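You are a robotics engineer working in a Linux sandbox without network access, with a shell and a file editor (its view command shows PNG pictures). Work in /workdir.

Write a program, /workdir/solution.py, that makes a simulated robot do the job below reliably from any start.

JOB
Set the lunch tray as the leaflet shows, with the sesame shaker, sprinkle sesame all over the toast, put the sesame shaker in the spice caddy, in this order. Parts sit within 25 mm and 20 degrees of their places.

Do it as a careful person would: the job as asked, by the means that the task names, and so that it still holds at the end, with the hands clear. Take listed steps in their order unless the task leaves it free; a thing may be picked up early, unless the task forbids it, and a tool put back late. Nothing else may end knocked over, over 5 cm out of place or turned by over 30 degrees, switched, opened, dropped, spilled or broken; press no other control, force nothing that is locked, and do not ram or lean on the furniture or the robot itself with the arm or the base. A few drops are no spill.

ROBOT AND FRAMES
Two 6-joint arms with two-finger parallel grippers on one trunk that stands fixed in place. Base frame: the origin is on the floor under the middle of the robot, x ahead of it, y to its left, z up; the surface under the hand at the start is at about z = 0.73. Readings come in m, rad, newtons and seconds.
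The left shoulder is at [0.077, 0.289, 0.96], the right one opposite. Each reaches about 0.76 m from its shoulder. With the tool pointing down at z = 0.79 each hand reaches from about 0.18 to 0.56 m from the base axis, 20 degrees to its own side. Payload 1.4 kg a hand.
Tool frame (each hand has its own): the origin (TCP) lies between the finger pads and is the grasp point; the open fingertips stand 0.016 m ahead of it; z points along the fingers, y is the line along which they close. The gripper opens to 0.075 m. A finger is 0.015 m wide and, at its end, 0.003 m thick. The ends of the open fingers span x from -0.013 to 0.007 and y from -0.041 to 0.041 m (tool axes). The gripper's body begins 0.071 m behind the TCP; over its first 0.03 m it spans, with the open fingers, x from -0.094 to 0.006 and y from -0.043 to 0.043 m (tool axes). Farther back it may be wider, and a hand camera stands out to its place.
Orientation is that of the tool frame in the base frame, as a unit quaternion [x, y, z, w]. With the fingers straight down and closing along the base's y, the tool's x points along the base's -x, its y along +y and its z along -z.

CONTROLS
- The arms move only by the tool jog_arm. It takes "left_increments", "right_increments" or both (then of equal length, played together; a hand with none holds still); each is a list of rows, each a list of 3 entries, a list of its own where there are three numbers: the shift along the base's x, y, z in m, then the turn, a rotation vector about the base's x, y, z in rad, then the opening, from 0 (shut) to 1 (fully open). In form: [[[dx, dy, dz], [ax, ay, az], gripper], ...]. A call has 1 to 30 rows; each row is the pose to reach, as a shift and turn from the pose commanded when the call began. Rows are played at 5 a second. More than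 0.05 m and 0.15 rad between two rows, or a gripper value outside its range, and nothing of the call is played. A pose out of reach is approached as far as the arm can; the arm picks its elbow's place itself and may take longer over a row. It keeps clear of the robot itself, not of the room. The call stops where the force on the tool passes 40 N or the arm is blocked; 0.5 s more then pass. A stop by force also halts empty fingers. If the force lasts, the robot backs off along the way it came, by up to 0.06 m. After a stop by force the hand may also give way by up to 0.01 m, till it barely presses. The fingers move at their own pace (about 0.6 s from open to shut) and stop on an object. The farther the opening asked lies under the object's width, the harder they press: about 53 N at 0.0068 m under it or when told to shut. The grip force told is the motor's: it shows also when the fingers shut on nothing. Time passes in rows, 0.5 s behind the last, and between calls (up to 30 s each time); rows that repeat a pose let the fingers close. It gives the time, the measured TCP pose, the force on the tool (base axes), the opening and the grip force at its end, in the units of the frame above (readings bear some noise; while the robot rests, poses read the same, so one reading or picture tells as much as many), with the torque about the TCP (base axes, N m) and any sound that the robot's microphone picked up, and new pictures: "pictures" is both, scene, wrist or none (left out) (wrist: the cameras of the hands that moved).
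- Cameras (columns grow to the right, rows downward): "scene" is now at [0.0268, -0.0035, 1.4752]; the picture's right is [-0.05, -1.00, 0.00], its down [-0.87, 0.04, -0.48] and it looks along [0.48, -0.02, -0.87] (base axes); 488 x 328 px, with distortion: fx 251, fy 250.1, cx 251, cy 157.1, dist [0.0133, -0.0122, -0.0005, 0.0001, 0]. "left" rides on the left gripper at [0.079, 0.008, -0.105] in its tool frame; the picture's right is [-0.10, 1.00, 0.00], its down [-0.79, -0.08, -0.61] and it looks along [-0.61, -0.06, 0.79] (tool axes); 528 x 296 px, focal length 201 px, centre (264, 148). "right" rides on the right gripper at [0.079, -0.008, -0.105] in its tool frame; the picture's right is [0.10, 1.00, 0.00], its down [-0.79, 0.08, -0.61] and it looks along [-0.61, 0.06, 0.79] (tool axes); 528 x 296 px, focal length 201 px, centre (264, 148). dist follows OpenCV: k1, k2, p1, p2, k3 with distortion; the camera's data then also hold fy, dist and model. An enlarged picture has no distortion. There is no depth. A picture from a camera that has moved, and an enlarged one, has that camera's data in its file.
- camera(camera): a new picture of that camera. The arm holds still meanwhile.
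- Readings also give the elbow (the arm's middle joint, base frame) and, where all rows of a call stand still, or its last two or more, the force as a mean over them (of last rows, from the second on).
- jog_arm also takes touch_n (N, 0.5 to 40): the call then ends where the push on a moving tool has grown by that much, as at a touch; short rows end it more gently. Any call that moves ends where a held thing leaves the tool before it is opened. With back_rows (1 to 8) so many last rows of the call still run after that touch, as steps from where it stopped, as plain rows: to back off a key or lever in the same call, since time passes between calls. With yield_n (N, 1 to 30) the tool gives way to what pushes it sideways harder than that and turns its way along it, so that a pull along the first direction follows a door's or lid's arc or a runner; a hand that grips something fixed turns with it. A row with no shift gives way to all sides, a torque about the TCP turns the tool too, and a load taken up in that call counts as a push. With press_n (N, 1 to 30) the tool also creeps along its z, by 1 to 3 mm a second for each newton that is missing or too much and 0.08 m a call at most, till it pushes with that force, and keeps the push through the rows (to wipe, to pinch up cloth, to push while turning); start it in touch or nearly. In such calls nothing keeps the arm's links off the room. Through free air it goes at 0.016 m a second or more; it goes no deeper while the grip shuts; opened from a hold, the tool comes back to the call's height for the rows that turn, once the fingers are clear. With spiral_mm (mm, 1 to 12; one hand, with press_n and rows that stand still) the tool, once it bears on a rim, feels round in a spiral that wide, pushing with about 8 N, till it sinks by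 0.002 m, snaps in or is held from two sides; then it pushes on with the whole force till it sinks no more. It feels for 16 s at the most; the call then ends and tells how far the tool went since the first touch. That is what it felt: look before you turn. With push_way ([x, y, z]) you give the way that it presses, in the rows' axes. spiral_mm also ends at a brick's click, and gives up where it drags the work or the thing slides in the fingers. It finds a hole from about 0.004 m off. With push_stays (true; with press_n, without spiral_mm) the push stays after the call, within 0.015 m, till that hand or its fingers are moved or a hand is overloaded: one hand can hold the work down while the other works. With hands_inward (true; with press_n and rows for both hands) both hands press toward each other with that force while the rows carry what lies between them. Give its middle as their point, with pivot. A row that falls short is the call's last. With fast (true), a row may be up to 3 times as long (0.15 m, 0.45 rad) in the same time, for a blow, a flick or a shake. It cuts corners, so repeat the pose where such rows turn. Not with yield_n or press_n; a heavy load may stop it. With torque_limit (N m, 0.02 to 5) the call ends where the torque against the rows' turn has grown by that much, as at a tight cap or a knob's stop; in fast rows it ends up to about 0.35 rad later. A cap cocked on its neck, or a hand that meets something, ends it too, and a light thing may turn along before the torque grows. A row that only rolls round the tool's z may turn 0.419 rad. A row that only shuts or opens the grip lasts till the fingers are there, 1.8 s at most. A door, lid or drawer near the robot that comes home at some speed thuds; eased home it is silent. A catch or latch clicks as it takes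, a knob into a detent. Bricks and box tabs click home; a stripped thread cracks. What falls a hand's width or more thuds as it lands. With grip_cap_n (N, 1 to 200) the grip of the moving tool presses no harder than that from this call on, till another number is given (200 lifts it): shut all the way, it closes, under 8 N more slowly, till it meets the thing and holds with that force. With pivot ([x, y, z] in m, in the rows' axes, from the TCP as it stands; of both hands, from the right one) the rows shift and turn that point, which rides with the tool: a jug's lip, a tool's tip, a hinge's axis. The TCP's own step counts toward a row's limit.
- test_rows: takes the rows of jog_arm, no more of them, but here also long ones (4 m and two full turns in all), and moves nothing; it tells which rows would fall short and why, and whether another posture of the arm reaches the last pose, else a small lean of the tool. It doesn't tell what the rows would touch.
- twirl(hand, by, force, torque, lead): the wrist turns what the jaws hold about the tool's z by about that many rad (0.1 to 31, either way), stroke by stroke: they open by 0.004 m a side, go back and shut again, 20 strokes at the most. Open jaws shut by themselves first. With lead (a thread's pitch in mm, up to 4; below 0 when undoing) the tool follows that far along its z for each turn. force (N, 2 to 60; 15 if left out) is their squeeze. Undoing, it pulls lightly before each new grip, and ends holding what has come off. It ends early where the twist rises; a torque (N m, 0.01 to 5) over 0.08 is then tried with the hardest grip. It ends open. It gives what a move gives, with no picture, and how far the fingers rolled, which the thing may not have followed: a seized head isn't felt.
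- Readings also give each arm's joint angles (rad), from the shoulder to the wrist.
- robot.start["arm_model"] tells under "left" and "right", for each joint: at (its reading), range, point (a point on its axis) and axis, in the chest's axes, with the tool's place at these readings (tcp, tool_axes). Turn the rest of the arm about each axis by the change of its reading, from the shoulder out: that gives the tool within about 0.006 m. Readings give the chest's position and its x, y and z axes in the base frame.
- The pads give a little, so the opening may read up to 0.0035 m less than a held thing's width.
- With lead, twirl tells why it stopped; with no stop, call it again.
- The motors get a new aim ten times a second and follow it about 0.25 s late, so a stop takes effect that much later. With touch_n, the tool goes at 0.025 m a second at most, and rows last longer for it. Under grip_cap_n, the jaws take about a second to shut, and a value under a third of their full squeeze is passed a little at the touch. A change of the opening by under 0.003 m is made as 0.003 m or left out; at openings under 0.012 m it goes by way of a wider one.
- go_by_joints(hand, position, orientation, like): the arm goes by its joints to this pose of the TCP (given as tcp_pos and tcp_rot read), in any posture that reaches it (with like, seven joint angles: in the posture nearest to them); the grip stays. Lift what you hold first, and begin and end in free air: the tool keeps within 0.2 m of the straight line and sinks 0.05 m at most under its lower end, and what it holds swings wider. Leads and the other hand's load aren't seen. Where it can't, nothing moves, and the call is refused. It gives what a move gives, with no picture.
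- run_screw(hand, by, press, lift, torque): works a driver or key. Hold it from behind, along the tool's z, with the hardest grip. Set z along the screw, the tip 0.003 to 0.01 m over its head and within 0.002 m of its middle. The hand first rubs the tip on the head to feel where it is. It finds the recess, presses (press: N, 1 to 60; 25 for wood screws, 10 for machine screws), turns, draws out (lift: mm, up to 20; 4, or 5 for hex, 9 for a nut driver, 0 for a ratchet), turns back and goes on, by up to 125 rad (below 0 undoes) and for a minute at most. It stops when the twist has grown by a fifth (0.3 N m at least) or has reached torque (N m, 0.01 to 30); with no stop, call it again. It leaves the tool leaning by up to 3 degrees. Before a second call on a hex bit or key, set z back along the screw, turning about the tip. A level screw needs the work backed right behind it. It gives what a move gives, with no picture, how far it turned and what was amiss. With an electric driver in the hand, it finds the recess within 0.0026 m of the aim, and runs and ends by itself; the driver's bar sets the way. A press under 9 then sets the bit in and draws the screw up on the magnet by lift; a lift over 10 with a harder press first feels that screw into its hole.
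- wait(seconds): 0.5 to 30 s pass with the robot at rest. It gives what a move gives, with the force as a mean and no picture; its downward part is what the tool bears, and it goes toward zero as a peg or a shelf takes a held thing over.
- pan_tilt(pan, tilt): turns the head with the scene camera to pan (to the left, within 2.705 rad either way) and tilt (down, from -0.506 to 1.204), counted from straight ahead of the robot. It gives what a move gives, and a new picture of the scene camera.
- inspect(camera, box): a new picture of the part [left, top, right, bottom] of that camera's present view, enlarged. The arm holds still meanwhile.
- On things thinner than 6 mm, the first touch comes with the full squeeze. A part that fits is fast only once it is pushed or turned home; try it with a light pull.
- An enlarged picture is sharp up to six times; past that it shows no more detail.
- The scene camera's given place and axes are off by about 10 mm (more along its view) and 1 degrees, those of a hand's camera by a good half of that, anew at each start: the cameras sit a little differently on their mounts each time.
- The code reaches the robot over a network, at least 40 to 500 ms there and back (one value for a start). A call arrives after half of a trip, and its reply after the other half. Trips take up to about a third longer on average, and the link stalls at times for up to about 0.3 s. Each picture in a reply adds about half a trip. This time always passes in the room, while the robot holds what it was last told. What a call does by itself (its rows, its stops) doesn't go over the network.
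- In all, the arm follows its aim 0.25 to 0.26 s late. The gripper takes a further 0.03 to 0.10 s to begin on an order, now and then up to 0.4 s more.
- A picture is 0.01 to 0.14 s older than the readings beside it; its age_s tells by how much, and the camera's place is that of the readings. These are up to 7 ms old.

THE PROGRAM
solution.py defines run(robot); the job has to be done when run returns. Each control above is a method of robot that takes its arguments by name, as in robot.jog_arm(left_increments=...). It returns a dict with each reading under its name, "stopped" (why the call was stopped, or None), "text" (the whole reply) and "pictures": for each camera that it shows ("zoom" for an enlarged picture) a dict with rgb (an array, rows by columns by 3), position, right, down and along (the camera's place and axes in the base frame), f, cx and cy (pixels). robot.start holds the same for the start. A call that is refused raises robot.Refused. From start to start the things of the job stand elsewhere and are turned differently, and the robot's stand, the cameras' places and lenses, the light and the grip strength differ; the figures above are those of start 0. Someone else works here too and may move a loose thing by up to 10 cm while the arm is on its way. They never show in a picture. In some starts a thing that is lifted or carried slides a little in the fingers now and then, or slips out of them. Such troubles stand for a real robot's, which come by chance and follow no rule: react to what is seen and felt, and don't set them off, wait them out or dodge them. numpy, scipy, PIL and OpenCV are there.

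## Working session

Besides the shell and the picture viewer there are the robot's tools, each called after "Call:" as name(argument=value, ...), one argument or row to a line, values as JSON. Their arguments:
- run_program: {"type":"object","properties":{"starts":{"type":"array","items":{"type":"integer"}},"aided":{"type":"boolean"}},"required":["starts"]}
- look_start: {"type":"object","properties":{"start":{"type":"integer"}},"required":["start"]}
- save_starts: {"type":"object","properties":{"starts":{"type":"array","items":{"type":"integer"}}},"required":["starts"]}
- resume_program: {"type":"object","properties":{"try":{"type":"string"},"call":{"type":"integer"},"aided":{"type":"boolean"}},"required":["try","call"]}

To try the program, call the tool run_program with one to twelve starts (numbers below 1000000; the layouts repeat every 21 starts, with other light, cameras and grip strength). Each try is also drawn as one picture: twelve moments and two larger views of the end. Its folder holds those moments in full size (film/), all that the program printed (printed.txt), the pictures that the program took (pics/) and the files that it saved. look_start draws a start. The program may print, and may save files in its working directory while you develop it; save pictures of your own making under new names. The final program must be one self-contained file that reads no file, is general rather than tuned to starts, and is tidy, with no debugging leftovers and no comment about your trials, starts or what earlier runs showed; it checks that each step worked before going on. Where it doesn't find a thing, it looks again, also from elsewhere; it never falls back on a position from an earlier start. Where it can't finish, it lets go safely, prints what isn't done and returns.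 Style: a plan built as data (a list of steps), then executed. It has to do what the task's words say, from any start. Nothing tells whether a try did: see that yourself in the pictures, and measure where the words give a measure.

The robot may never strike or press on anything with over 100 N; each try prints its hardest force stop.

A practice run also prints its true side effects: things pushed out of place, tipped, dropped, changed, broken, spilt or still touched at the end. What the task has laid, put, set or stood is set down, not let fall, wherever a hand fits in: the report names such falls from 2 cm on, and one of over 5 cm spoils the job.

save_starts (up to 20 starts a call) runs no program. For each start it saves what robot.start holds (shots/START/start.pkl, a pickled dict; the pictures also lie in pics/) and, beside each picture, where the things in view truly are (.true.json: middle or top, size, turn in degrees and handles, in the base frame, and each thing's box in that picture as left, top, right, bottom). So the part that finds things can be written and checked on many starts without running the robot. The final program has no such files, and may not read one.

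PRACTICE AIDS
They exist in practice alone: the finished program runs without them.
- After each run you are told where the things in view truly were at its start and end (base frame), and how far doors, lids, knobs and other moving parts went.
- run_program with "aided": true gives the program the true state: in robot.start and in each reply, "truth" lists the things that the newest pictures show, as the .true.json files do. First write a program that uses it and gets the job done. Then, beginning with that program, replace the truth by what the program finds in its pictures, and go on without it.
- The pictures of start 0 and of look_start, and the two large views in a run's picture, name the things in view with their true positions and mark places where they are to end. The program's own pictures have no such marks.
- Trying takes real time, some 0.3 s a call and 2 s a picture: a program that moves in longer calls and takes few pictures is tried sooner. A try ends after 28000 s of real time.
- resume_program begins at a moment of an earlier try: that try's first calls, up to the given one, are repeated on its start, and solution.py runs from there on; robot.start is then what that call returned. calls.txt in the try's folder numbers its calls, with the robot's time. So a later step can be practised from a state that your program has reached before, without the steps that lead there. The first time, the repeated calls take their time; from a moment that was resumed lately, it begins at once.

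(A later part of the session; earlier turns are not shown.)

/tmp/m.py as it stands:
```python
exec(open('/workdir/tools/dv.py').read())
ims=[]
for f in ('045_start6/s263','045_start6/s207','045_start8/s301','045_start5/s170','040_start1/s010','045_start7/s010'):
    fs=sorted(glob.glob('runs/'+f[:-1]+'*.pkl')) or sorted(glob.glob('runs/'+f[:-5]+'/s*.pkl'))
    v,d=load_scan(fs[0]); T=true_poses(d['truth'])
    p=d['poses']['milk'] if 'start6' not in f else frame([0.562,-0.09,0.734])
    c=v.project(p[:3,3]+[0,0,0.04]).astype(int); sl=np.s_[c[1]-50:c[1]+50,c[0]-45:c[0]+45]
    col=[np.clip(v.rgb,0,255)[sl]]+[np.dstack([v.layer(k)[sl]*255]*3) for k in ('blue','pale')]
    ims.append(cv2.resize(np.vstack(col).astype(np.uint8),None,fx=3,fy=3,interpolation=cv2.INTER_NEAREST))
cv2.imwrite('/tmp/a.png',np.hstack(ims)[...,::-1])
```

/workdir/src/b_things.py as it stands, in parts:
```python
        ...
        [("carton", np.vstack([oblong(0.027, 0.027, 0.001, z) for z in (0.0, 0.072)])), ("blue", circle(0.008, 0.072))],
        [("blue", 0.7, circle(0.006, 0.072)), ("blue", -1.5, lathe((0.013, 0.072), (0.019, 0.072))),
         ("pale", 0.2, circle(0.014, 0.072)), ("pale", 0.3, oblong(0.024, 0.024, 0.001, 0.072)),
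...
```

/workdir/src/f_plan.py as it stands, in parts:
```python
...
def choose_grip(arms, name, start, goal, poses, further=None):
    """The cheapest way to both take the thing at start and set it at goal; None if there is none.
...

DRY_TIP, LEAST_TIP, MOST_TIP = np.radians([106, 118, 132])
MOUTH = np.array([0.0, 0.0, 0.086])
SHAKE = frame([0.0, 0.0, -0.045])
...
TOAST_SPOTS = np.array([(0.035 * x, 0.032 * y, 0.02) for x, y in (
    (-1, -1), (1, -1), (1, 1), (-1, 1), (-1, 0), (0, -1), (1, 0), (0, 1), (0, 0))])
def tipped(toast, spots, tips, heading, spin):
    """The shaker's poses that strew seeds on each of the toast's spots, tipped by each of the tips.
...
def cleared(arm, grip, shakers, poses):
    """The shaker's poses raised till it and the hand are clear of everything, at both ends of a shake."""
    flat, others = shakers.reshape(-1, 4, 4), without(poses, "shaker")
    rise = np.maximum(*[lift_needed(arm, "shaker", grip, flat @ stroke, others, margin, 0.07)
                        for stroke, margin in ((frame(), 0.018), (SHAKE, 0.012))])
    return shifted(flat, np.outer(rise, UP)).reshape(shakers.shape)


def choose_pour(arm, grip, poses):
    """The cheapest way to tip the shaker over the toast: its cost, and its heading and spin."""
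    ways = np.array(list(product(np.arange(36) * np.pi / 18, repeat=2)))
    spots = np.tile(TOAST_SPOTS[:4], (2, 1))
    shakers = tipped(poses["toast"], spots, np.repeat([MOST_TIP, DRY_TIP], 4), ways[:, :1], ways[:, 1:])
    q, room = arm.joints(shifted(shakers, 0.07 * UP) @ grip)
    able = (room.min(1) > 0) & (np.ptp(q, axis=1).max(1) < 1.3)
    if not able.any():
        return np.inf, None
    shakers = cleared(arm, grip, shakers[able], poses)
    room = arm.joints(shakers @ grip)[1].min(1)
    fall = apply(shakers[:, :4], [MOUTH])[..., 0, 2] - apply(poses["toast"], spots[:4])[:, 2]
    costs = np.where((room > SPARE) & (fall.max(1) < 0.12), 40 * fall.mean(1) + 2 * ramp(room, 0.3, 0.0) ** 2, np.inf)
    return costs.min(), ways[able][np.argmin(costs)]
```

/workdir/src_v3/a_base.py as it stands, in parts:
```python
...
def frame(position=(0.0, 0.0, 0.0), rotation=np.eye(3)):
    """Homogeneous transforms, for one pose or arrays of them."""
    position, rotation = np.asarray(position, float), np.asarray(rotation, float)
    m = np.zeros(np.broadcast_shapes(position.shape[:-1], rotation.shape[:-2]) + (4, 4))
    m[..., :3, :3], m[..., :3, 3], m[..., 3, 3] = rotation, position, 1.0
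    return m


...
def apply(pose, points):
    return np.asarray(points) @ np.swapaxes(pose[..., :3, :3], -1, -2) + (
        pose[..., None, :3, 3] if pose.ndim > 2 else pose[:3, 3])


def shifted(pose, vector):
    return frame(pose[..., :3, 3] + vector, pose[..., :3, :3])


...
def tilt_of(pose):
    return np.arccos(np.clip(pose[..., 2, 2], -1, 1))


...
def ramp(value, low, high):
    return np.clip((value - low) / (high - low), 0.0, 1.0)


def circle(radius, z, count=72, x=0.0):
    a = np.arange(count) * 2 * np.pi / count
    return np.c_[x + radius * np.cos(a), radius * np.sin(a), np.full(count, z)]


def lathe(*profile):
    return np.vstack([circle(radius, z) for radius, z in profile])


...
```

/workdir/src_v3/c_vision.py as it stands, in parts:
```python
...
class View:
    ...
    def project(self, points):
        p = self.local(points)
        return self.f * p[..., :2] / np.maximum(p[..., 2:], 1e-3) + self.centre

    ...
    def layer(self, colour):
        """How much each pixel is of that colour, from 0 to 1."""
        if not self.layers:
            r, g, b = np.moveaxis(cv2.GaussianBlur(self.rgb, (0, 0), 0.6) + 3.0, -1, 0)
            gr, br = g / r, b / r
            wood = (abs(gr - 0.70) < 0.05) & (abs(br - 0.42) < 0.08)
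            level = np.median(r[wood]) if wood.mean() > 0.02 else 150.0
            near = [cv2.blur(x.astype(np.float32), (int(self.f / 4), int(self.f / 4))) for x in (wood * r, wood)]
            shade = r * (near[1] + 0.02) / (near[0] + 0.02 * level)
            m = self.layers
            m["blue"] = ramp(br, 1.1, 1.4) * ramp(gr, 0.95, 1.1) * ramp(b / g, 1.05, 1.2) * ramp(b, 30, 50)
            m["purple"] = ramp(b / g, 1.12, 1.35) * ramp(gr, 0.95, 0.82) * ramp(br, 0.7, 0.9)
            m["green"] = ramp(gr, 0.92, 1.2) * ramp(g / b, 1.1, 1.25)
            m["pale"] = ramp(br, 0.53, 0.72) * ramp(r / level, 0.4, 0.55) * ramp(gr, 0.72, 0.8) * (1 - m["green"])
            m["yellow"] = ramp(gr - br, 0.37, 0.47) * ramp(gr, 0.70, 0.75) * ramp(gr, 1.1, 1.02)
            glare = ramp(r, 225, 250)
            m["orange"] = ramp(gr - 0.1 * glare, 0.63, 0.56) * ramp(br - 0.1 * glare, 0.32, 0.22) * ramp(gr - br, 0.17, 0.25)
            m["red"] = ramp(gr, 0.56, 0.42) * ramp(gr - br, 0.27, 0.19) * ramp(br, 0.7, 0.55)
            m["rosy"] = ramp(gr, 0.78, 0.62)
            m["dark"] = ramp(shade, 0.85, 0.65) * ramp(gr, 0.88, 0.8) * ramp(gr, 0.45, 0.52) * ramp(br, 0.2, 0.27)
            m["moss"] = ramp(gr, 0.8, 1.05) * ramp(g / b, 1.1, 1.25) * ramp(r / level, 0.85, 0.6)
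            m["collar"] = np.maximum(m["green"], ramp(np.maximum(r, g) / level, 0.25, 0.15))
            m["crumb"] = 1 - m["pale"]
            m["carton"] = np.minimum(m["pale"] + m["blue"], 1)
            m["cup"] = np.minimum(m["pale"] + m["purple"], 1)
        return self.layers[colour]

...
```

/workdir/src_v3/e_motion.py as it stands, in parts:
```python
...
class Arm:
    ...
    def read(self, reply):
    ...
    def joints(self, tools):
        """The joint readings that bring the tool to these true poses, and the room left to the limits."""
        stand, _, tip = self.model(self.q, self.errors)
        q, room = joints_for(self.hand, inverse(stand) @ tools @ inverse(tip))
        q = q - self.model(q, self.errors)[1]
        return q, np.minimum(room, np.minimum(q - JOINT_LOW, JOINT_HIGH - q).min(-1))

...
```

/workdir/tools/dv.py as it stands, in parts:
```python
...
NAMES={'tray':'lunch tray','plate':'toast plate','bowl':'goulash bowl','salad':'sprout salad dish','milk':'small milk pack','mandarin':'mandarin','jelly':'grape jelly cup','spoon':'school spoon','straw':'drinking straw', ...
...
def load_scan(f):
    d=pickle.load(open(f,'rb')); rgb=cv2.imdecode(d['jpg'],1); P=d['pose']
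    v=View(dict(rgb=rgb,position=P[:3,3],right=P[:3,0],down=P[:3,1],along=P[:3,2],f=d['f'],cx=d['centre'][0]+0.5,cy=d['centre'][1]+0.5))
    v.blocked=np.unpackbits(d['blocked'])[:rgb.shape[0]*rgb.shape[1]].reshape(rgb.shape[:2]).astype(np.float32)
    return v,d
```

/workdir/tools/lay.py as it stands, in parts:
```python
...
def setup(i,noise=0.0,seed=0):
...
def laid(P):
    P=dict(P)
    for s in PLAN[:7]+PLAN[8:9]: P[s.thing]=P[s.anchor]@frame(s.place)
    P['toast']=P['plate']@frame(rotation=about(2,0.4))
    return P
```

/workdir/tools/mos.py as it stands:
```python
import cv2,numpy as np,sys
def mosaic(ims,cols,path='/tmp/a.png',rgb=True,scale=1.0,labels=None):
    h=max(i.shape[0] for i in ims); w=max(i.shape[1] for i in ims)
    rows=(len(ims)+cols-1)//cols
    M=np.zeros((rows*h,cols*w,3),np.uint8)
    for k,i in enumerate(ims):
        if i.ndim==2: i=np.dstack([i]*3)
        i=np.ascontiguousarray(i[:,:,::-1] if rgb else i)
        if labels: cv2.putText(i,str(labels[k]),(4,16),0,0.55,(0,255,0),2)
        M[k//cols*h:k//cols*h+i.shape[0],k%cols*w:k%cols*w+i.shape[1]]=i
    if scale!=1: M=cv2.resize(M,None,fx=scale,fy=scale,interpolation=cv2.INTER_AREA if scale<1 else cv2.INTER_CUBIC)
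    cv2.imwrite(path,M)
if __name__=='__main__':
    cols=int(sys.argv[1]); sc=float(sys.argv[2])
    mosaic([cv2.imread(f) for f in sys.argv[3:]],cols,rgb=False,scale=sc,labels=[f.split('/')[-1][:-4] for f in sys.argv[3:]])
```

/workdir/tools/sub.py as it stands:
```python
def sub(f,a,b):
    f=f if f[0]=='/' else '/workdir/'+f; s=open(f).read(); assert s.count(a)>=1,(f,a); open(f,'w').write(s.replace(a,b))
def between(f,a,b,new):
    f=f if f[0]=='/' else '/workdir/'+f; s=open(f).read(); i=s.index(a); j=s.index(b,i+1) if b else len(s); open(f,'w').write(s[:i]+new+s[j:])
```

View /tmp/a.png

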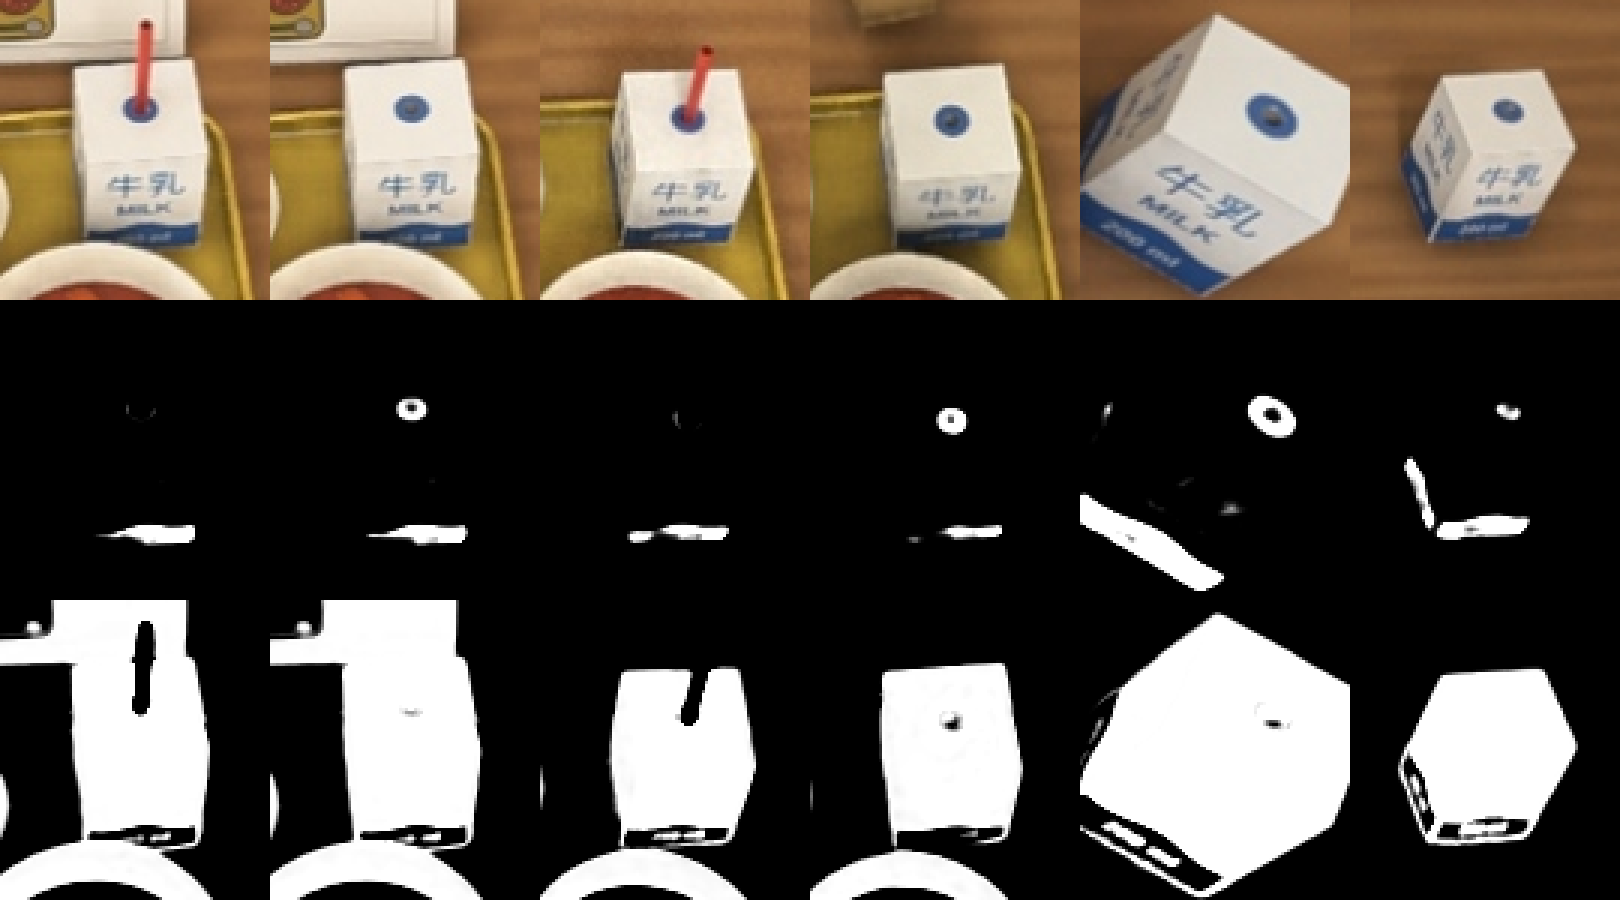

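```bash
cd /workdir && python3 - <<'E'
exec(open('tools/sub.py').read())
sub('src/c_vision.py','''m["blue"] = ramp(br, 1.1, 1.4) * ramp(gr, 0.95, 1.1) * ramp(b / g, 1.05, 1.2) * ramp(b, 30, 50)''','''m["blue"] = ramp(br, 0.85, 1.1) * ramp(b / g, 1.06, 1.22) * ramp(b, 30, 50)''')
sub('src/b_things.py','''[("blue", 0.7, circle(0.006, 0.072)), ("blue", -1.5, lathe((0.013, 0.072), (0.019, 0.072))),''','''[("blue", 0.6, circle(0.006, 0.072)), ("blue", -2.0, lathe((0.012, 0.072), (0.018, 0.072))),''')
E
STEP=3 python3 tools/marg.py 040,045 milk salad &  python3 tools/det.py milk salad; wait; python3 /tmp/m.py
```

```text
salad needs 0.5 n 43 median 0.96 [(0.69, 133), (0.74, 111), (0.75, 6), (0.81, 132), (0.81, 145), (0.83, 121)]
milk needs 0.5 n 38 median 0.49 [(0.36, 133), (0.37, 116), (0.38, 11), (0.38, 12), (0.38, 117), (0.38, 120)]
milk needs 0.5 n 64 min true 0.66 median 0.795 max false 0.46
    0.28 0.66 0.38 045_start7/s367 [-28.   7.]
    0.28 0.66 0.38 045_start7/s435 [-55.  -3.]
    0.29 0.67 0.38 045_start7/s501 [-28.   7.]
salad needs 0.5 n 64 min true 0.88 median 0.95 max false 0.52
    0.37 0.89 0.52 045_start5/s777 [-88. -38.]
    0.38 0.89 0.51 045_start5/s675 [-88. -38.]
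    0.62 0.88 0.26 045_start6/s055 [-15.  25.]
```

```bash
cd /workdir && cat > /tmp/m.py <<'E'
exec(open('/workdir/tools/dv.py').read())
ims=[]
for f,c in (('045_start5/s607',[0.36,0,0.76]),('045_start8/s408',[0.33,0.39,0.75]),('040_start1/s45*',[0.39,0.157,0.77]),('045_start5/s255',[0.5,-0.13,0.733])):
    v,d=load_scan(sorted(glob.glob('runs/'+f+'.pkl'))[0])
    c=v.project(c).astype(int); sl=np.s_[c[1]-80:c[1]+80,c[0]-80:c[0]+80]
    ims.append(cv2.resize(np.clip(v.rgb,0,255)[sl].astype(np.uint8),None,fx=3,fy=3,interpolation=cv2.INTER_CUBIC))
    print(d['truth'][NAMES['shaker']] if len(ims)<4 else d['truth'][NAMES['straw']])
cv2.imwrite('/tmp/a.png',np.hstack(ims)[...,::-1])
E
python3 /tmp/m.py
```

```text
{'name': 'sesame shaker', 'centre': [0.344, -0.003, 0.759], 'size': [0.042, 0.042, 0.086], 'yaw': 68.0, 'tilt': 111, 'foot_top_z': [0.716, 0.802]}
{'name': 'sesame shaker', 'centre': [0.342, 0.4, 0.751], 'size': [0.042, 0.042, 0.086], 'yaw': 57.0, 'tilt': 90, 'foot_top_z': [0.722, 0.781]}
{'name': 'sesame shaker', 'centre': [0.389, 0.157, 0.774], 'size': [0.042, 0.042, 0.086], 'yaw': 119.0, 'tilt': 64, 'foot_top_z': [0.73, 0.817]}
{'name': 'drinking straw', 'centre': [0.476, -0.138, 0.733], 'size': [0.006, 0.006, 0.125], 'yaw': 35.0, 'tilt': 90, 'foot_top_z': [0.729, 0.737]}
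```

View /tmp/a.png

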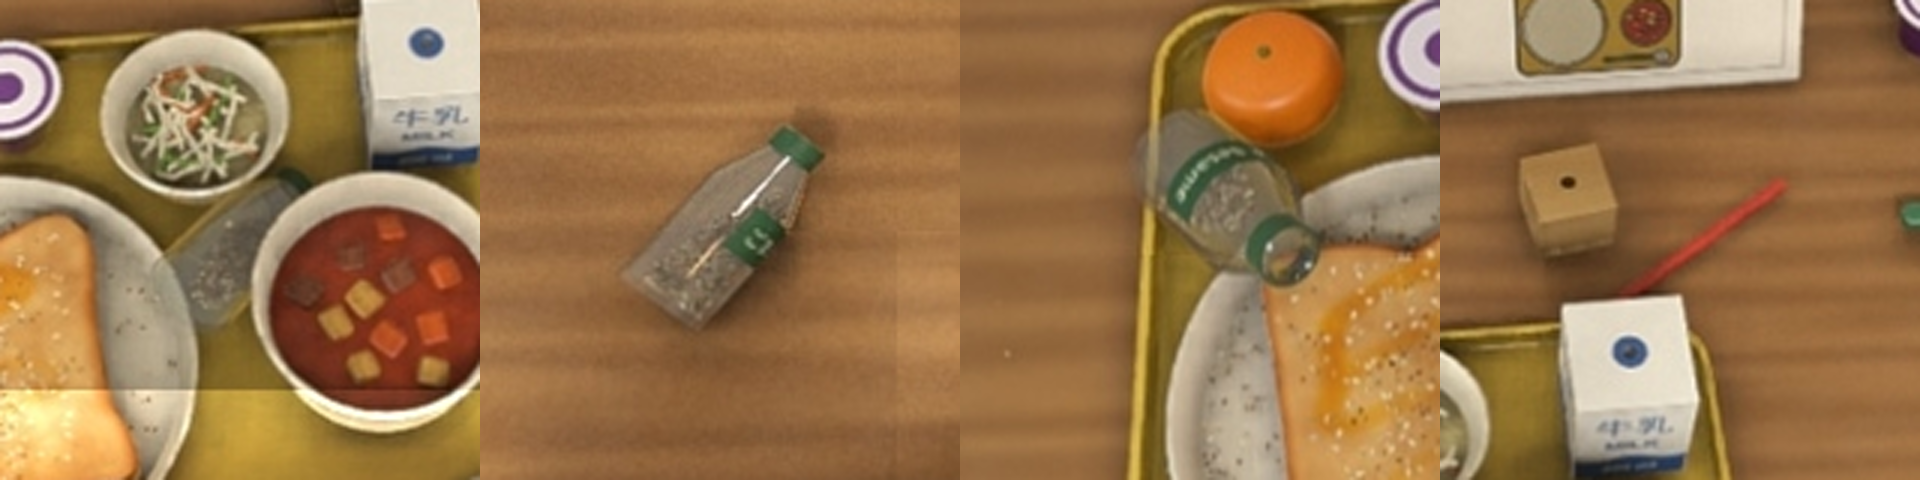

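```bash
cd /workdir && python3 - <<'E'
exec(open('tools/sub.py').read())
P='src/f_plan.py'
sub(P,"np.radians([106, 118, 132])","np.radians([106, 120, 138])")
between(P,"def choose_pour(",None,'''def choose_pour(arm, grip, poses):
    """The cheapest way to tip the shaker over the toast: its cost, and its heading and spin."""
    ways = np.array(list(product(np.arange(36) * np.pi / 18, repeat=2)))
    spots = np.tile(TOAST_SPOTS[:4], (2, 1))
    shakers = tipped(poses["toast"], spots, np.repeat([MOST_TIP, DRY_TIP], 4), ways[:, :1], ways[:, 1:])
    q, room = arm.joints(shifted(shakers, 0.07 * UP) @ grip)
    able = (room.min(1) > 0) & (np.ptp(q, axis=1).max(1) < 1.3)
    if not able.any():
        return np.inf, None
    shakers = cleared(arm, grip, shakers[able], poses)
    room = arm.joints(np.hstack([shakers, shakers[:, :4] @ SHAKE]) @ grip)[1].min(1)
    fall = apply(shakers[:, :4], [MOUTH])[..., 0, 2] - apply(poses["toast"], spots[:4])[:, 2]
    costs = np.where((room > SPARE) & (fall.max(1) < 0.13), 40 * fall.mean(1) + 2 * ramp(room, 0.3, 0.0) ** 2, np.inf)
    return costs.min(), ways[able][np.argmin(costs)]
''')
E
cat > /tmp/pour.py <<'E'
exec(open('/workdir/tools/lay.py').read())
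for i in map(int,sys.argv[1:]):
    P,arms=setup(i,1.0,i); P=laid(P); 
    if i==5:
        for k in ['tray','toast']+[x.thing for x in PLAN[:7]+PLAN[8:9]]: P[k]=shifted(P[k],[0.04,0,0])
    c=choose_grip(arms,'shaker',P['shaker'],P['caddy']@frame(CADDY_FLOOR*UP),P,lambda a,g: choose_pour(a,g,P)[0])
    if not c: print(i,'NONE'); continue
    cost,way=choose_pour(c.arm,c.grip,P)
    sh=cleared(c.arm,c.grip,tipped(P['toast'],TOAST_SPOTS[:4],[np.radians(128)]*4,*way),P)
    q,room=c.arm.joints(np.vstack([sh,sh@SHAKE])@c.grip)
    print(i,c.arm.hand,'%.1f tilt %.0f'%(c.cost,180-np.degrees(tilt_of(c.grip))),'way',np.degrees(way),'mouth',((apply(sh,[MOUTH])[:,0,2]-0.754)*1000).round(),'room %.2f'%room.min(),'q6',q[:,5].round(2)[[0,2]],flush=True)
E
(python3 /tmp/pour.py 0 1 2 3 4 5 6 7 8 9 & python3 /tmp/pour.py 10 11 12 13 14 15 16 17 18 19; wait) | sort -n
```

```text
0 NONE
1 NONE
2 NONE
3 left 5.2 tilt 56 way [100.  20.] mouth [69. 69. 71. 71.] room 0.52 q6 [-0.65 -0.5 ]
4 NONE
5 NONE
6 NONE
7 NONE
8 NONE
9 NONE
10 NONE
11 left 5.6 tilt 56 way [ 90. 240.] mouth [69. 69. 71. 71.] room 0.45 q6 [-0.75 -0.58]
12 NONE
13 NONE
14 left 5.8 tilt 52 way [100.  60.] mouth [79. 79. 81. 81.] room 0.56 q6 [-0.48 -0.4 ]
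15 NONE
16 NONE
17 NONE
18 NONE
19 left 7.0 tilt 56 way [ 70. 230.] mouth [71. 71. 89. 69.] room 0.32 q6 [-0.91 -0.91]
```

```bash
cd /workdir; ls; wc -l src/*
```

```text
__pycache__
dev
pics
runs
shots
solution.py
src
src_v1
src_v2
src_v3
start0
tools
  130 src/a_base.py
  178 src/b_things.py
  267 src/c_vision.py
   89 src/d_arm.py
  159 src/e_motion.py
  367 src/f_plan.py
  206 src/g_world.py
  402 src/h_job.py
 1798 total
```

```bash
cd /workdir; cat src/a_base.py src/b_things.py
```

```text
"""Sets a school lunch tray as its leaflet shows, sprinkles sesame on the toast, stows the shaker."""
from itertools import product
from typing import Callable, NamedTuple

import cv2
import numpy as np
from scipy.linalg import block_diag
from scipy.optimize import least_squares
from scipy.spatial.transform import Rotation

# ---------------------------------------------------------------- geometry

TABLE = 0.73
UP = np.array([0.0, 0.0, 1.0])
DOWN = np.diag([-1.0, 1.0, -1.0])
SIDE = {"left": 1.0, "right": -1.0}


class Trouble(Exception):
    """Something isn't as expected; the step has to start again from a fresh look."""


def turn(vector):
    return Rotation.from_rotvec(vector).as_matrix()


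def rotvec(matrix):
    return Rotation.from_matrix(matrix).as_rotvec()


def about(axis, angle):
    """Rotation matrices about the x (0), y (1) or z (2) axis, for one angle or an array of them."""
    angle = np.asarray(angle, float)
    m = np.zeros(angle.shape + (3, 3))
    i, j = (axis + 1) % 3, (axis + 2) % 3
    m[..., axis, axis] = 1.0
    m[..., i, i] = m[..., j, j] = np.cos(angle)
    m[..., j, i] = np.sin(angle)
    m[..., i, j] = -np.sin(angle)
    return m


def frame(position=(0.0, 0.0, 0.0), rotation=np.eye(3)):
    """Homogeneous transforms, for one pose or arrays of them."""
    position, rotation = np.asarray(position, float), np.asarray(rotation, float)
    m = np.zeros(np.broadcast_shapes(position.shape[:-1], rotation.shape[:-2]) + (4, 4))
    m[..., :3, :3], m[..., :3, 3], m[..., 3, 3] = rotation, position, 1.0
    return m


def inverse(pose):
    back = np.swapaxes(pose[..., :3, :3], -1, -2)
    return frame(-(back @ pose[..., :3, 3:])[..., 0], back)


def apply(pose, points):
    return np.asarray(points) @ np.swapaxes(pose[..., :3, :3], -1, -2) + (
        pose[..., None, :3, 3] if pose.ndim > 2 else pose[:3, 3])


def shifted(pose, vector):
    return frame(pose[..., :3, 3] + vector, pose[..., :3, :3])


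def nudged(pose, twist):
    """The pose shifted by twist[:3] and turned about its own origin by twist[3:] (base axes)."""
    return frame(pose[:3, 3] + twist[:3], turn(twist[3:]) @ pose[:3, :3])


def gap(start, end):
    """The twist that nudges start onto end."""
    return np.r_[end[:3, 3] - start[:3, 3], rotvec(end[:3, :3] @ start[:3, :3].T)]


def yaw_of(pose):
    return np.arctan2(pose[1, 0], pose[0, 0])


def tilt_of(pose):
    return np.arccos(np.clip(pose[..., 2, 2], -1, 1))


def upright(pose):
    """The pose turned the shortest way till its z is vertical."""
    axis = np.cross(pose[:3, 2], UP)
    return nudged(pose, np.r_[0, 0, 0, axis * tilt_of(pose) / max(np.linalg.norm(axis), 1e-9)])


def looseness(shift, rise, tilt, spin, lever=(0.0, 0.0, 0.0)):
    """The covariance of a pose that may shift, and turn about a point at that lever from its origin."""
    carry = np.eye(6)
    carry[:3, 3:] = np.cross(np.eye(3), lever)
    return carry @ np.diag(np.maximum([shift, shift, rise, tilt, tilt, spin], 1e-5) ** 2) @ carry.T


def wrap(angle, period=2 * np.pi):
    return (angle + period / 2) % period - period / 2


def unit(vector):
    return vector / np.linalg.norm(vector, axis=-1, keepdims=True)


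def ramp(value, low, high):
    return np.clip((value - low) / (high - low), 0.0, 1.0)


def circle(radius, z, count=72, x=0.0):
    a = np.arange(count) * 2 * np.pi / count
    return np.c_[x + radius * np.cos(a), radius * np.sin(a), np.full(count, z)]


def lathe(*profile):
    return np.vstack([circle(radius, z) for radius, z in profile])


def oblong(half_x, half_y, corner, z, x=0.0):
    """Points round a rectangle with rounded corners."""
    a = np.linspace(0, np.pi / 2, 7)
    arc = np.c_[half_x - corner + corner * np.cos(a), half_y - corner + corner * np.sin(a)]
    t = np.linspace(0, 1, 6, endpoint=False)
    quarter = np.vstack([arc, np.c_[t * (half_x - corner), np.full(6, half_y)],
                         np.c_[np.full(6, half_x), t * (half_y - corner)]])
    flat = np.vstack([quarter * sign for sign in ((1, 1), (-1, 1), (-1, -1), (1, -1))])
    return np.c_[flat[:, 0] + x, flat[:, 1], np.full(len(flat), z)]


def grid(xs, ys, zs):
    return np.stack(np.meshgrid(xs, ys, zs), -1).reshape(-1, 3).astype(float)


# ---------------------------------------------------------------- the things

TRAY_FLOOR = 0.004
CADDY_FLOOR = 0.005
HANDLE_X = -0.020
MILK_TOP = 0.072
HOLE_RADIUS = 0.00375
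STRAW_RADIUS = 0.0028
SEAT = 0.003


class Shape:
    """What a thing looks like, in its own frame (origin under its middle).

    outlines: (colour, points) whose convex hull is seen as an edge of that colour.
    probes:   (colour, weight, points at one height) that tell it from everything else.
    period:   the turn after which it looks the same; None for round things.
    """

    def __init__(self, outlines, probes, period=None, needs=0.5, hides=True):
        self.outlines, self.probes, self.period, self.needs, self.hides = outlines, probes, period, needs, hides
        self.points = np.vstack([points for _, points in outlines])


def disc(radius, z):
    return lathe(*[(r, z) for r in np.linspace(0.2, 1, 5) * radius])


def line(x0, x1, y, z):
    return grid(np.linspace(x0, x1, 40), np.atleast_1d(y), [z])


SHAPES = {
    "tray": Shape(
        [("yellow", np.vstack([oblong(0.180, 0.140, 0.028, 0.016), oblong(0.178, 0.138, 0.026, 0.0)]))],
        [("yellow", 1.0, oblong(0.174, 0.134, 0.02, 0.016)), ("yellow", -1.0, oblong(0.190, 0.150, 0.03, 0.016))],
        np.pi, needs=0.4, hides=False),
    "leaflet": Shape(
        [("pale", np.vstack([grid([-0.21, 0.21], [0.0], [0.0]), grid([-0.21, 0.21], [0.12], [0.265])]))],
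        [("pale", 0.5, line(-0.2, 0.2, 0.008, 0.0)), ("pale", -0.5, line(-0.2, 0.2, -0.008, 0.0)),
         ("pale", 0.5, grid([-0.203, 0.203], [0.02], [0.044])), ("pale", -0.5, grid([-0.218, 0.218], [0.02], [0.044]))],
        2 * np.pi),
    "plate": Shape(
        [("pale", lathe((0.094, 0.020), (0.0933, 0.017)))],
        [("pale", 1.0, circle(0.090, 0.020)), ("pale", -1.0, circle(0.104, 0.012))], needs=0.45),
    "toast": Shape(
        [("crumb", oblong(0.061, 0.056, 0.012, 0.020))],
        [("pale", -1.0, oblong(0.056, 0.051, 0.008, 0.020)), ("pale", 1.0, oblong(0.067, 0.062, 0.040, 0.018))],
        np.pi, needs=0.3, hides=False),
    "bowl": Shape(
        [("pale", lathe((0.056, 0.057), (0.049, 0.020), (0.032, 0.0)))],
        [("pale", 0.5, circle(0.054, 0.057)), ("red", 0.5, disc(0.036, 0.042)), ("pale", -0.5, circle(0.066, 0.05))]),
    "salad": Shape(
        [("pale", lathe((0.044, 0.035), (0.0345, 0.005)))],
        [("pale", 1.0, circle(0.041, 0.035)), ("pale", -0.8, circle(0.053, 0.03)), ("red", -1.0, disc(0.03, 0.035)),
         ("blue", -3.0, disc(0.035, 0.035))]),
    "milk": Shape(
        [("carton", np.vstack([oblong(0.027, 0.027, 0.001, z) for z in (0.0, 0.072)])), ("blue", circle(0.008, 0.072))],
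        [("blue", 0.6, circle(0.006, 0.072)), ("blue", -2.0, lathe((0.012, 0.072), (0.018, 0.072))),
         ("pale", 0.2, circle(0.014, 0.072)), ("pale", 0.3, oblong(0.024, 0.024, 0.001, 0.072)),
         ("pale", -0.3, oblong(0.031, 0.031, 0.001, 0.072))],
        np.pi / 2),
    "mandarin": Shape(
        [("orange", lathe((0.012, 0.039), (0.0205, 0.0353), (0.0246, 0.0295), (0.027, 0.020), (0.0246, 0.0105),
                          (0.0205, 0.0047), (0.012, 0.0)))],
        [("orange", 1.0, lathe((0.015, 0.022), (0.021, 0.022))), ("orange", -1.0, circle(0.036, 0.022))]),
    "jelly": Shape(
        [("cup", lathe((0.026, 0.0335), (0.018, 0.0))), ("purple", circle(0.0085, 0.0335))],
        [("purple", 0.4, disc(0.006, 0.034)), ("pale", 0.3, circle(0.013, 0.034)), ("purple", -0.3, circle(0.013, 0.034)),
         ("purple", 0.3, circle(0.0195, 0.034))]),
    "spoon": Shape(
        [("green", np.vstack([oblong(0.0545, 0.006, 0.004, z, HANDLE_X) for z in (0.001, 0.007)])),
         ("pale", circle(0.016, 0.007) * [1.25, 1, 1] + [0.0555, 0, 0])],
        [("green", 0.7, line(-0.07, 0.03, 0.0, 0.005)), ("green", -0.7, line(-0.07, 0.03, [-0.014, 0.014], 0.005)),
         ("pale", 0.3, disc(0.012, 0.005) + [0.056, 0, 0])],
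        2 * np.pi, hides=False),
    "straw": Shape(
        [("red", lathe((STRAW_RADIUS, 0.0), (STRAW_RADIUS, 0.125)))],
        [probe for z in np.linspace(0.04, 0.12, 6)
         for probe in (("red", 1 / 6, circle(0.0005, z)), ("red", -1 / 6, circle(0.011, z)))]
        + [("red", -0.3, circle(0.0005, 0.14))],
        needs=0.4),
    "shaker": Shape(
        [("collar", lathe((0.0118, 0.086), (0.0118, 0.078)))],
        [("moss", 1.0, circle(0.0108, 0.082)), ("moss", -1.2, circle(0.019, 0.084)), ("moss", -0.7, circle(0.003, 0.085))],
        needs=0.3, hides=False),
    "caddy": Shape(
        [("dark", np.vstack([oblong(0.049, 0.039, 0.008, z) for z in (0.0, 0.020)]))],
        [("dark", 0.5, oblong(0.044, 0.034, 0.006, 0.012)), ("dark", 0.5, oblong(0.025, 0.018, 0.006, 0.012)),
         ("dark", -1.0, oblong(0.062, 0.052, 0.012, 0.012))],
        np.pi, needs=0.4),
}


class Solid(NamedTuple):
    """An upright prism with rounded corners, in its thing's frame; with a wall, only its rim."""
    half_x: float
    half_y: float
    corner: float
    top: float
    wall: float = 0.0
    x: float = 0.0
    y: float = 0.0


def cylinder(radius, top):
    return [Solid(radius, radius, radius, top)]


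SOLIDS = {
    "tray": [Solid(0.180, 0.140, 0.028, TRAY_FLOOR), Solid(0.180, 0.140, 0.028, 0.016, wall=0.007)],
    "leaflet": [Solid(0.215, 0.1, 0.0, 0.09 * (k + 1), y=0.095 + 0.02 * k) for k in range(3)],
    "plate": cylinder(0.094, 0.020),
    "toast": [Solid(0.063, 0.060, 0.012, 0.022)],
    "bowl": cylinder(0.056, 0.057),
    "salad": cylinder(0.044, 0.036),
    "milk": [Solid(0.027, 0.027, 0.001, 0.072)],
    "mandarin": cylinder(0.027, 0.040),
    "jelly": cylinder(0.026, 0.034),
    "spoon": [Solid(0.0755, 0.007, 0.004, 0.008), Solid(0.020, 0.016, 0.016, 0.008, x=0.0555)],
    "rest": [Solid(0.006, 0.016, 0.0, 0.005, x=x) for x in (-0.040, 0.025)],
    "straw": cylinder(0.007, 0.125),
    "holder": cylinder(0.028, 0.030),
    "shaker": cylinder(0.021, 0.086),
    "caddy": [Solid(0.050, 0.040, 0.008, CADDY_FLOOR), Solid(0.050, 0.040, 0.008, 0.022, wall=0.006)],
    "robot": [Solid(0.16, 0.44, 0.0, 0.13)],
}


HULLS = {
    "straw": grid([0.0], [0.0], [0.0, 0.03, 0.06]),
    "shaker": np.vstack([circle(0.021, 0.0, 8), circle(0.021, 0.058, 8), circle(0.012, 0.086, 4)]),
}


class Hold(NamedTuple):
    """How a thing is gripped: at one of some points of its own frame, with the fingers closing along its y."""
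    points: list
    depth: float            # how far the fingertips reach past that point
    width: float
    opening: float
    force: float
    spins: int              # the turns about its axis that leave it the same
    flare: float = 0.0      # how far the gripped wall leans outward
    leans: tuple = (0.0,)   # how far the fingers may lean against the gripped faces
    askew: tuple = ((0, 0, 0),)  # turns by which the open fingers may miss the faces; shutting, they turn the thing
    speed: float = 0.03     # metres per row while it is carried
    sag: float = 0.08       # how far it may have tipped in the fingers since it was last seen
    frail: bool = False     # whether the first touch of a shutting grip would crush it


HOLDS = {
    "tray": Hold([(x, 0.1375, 0.016) for x in np.array([0, -1, 1, -2, 2, -3, 3]) * 0.015], 0.008, 0.004, 0.018, 200, 2,
                 flare=0.12),
    "plate": Hold([(0, 0.0925, 0.020)], 0.012, 0.003, 0.020, 200, 36, flare=0.3, speed=0.02),
    "bowl": Hold([(0, 0.0545, 0.057)], 0.013, 0.003, 0.020, 200, 24, flare=0.19, speed=0.016),
    "salad": Hold([(0, 0.0425, 0.035)], 0.012, 0.003, 0.016, 200, 24, flare=0.3, speed=0.02,
                  askew=((0, 0, 0), (-0.45, 0, 0), (-0.6, 0, 0), (-0.75, 0, 0))),
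    "milk": Hold([(0, 0, 0.050)], 0.014, 0.054, 0.075, 8, 4, askew=((0, 0, 0), (0, 0, 0.22), (0, 0, -0.22))),
    "mandarin": Hold([(0, 0, 0.021)], 0.011, 0.054, 0.072, 6, 24),
    "jelly": Hold([(0, 0, 0.032)], 0.013, 0.052, 0.070, 6, 24),
    "spoon": Hold([(x, 0, 0.004) for x in (-0.005, -0.018, -0.060)], 0.004, 0.012, 0.026, 25, 1,
                  leans=tuple(np.linspace(-0.72, 0.72, 13))),
    "straw": Hold([(0, 0, 0.108), (0, 0, 0.094)], 0.012, 0.006, 0.026, 200, 24, frail=True),
    "shaker": Hold([(0, 0, 0.052)], 0.014, 0.042, 0.066, 25, 24, sag=0.01),
}


def riders(name, poses):
    """What lies on the named thing or sticks in it."""
    return [rider for rider, carrier in (("toast", "plate"), ("straw", "milk")) if carrier == name
            and rider in poses and name in poses and np.linalg.norm((poses[rider] - poses[name])[:2, 3]) < 0.028]


def without(poses, name):
    """All things but one and its riders."""
    return {other: pose for other, pose in poses.items() if other not in (name, *riders(name, poses))}
```

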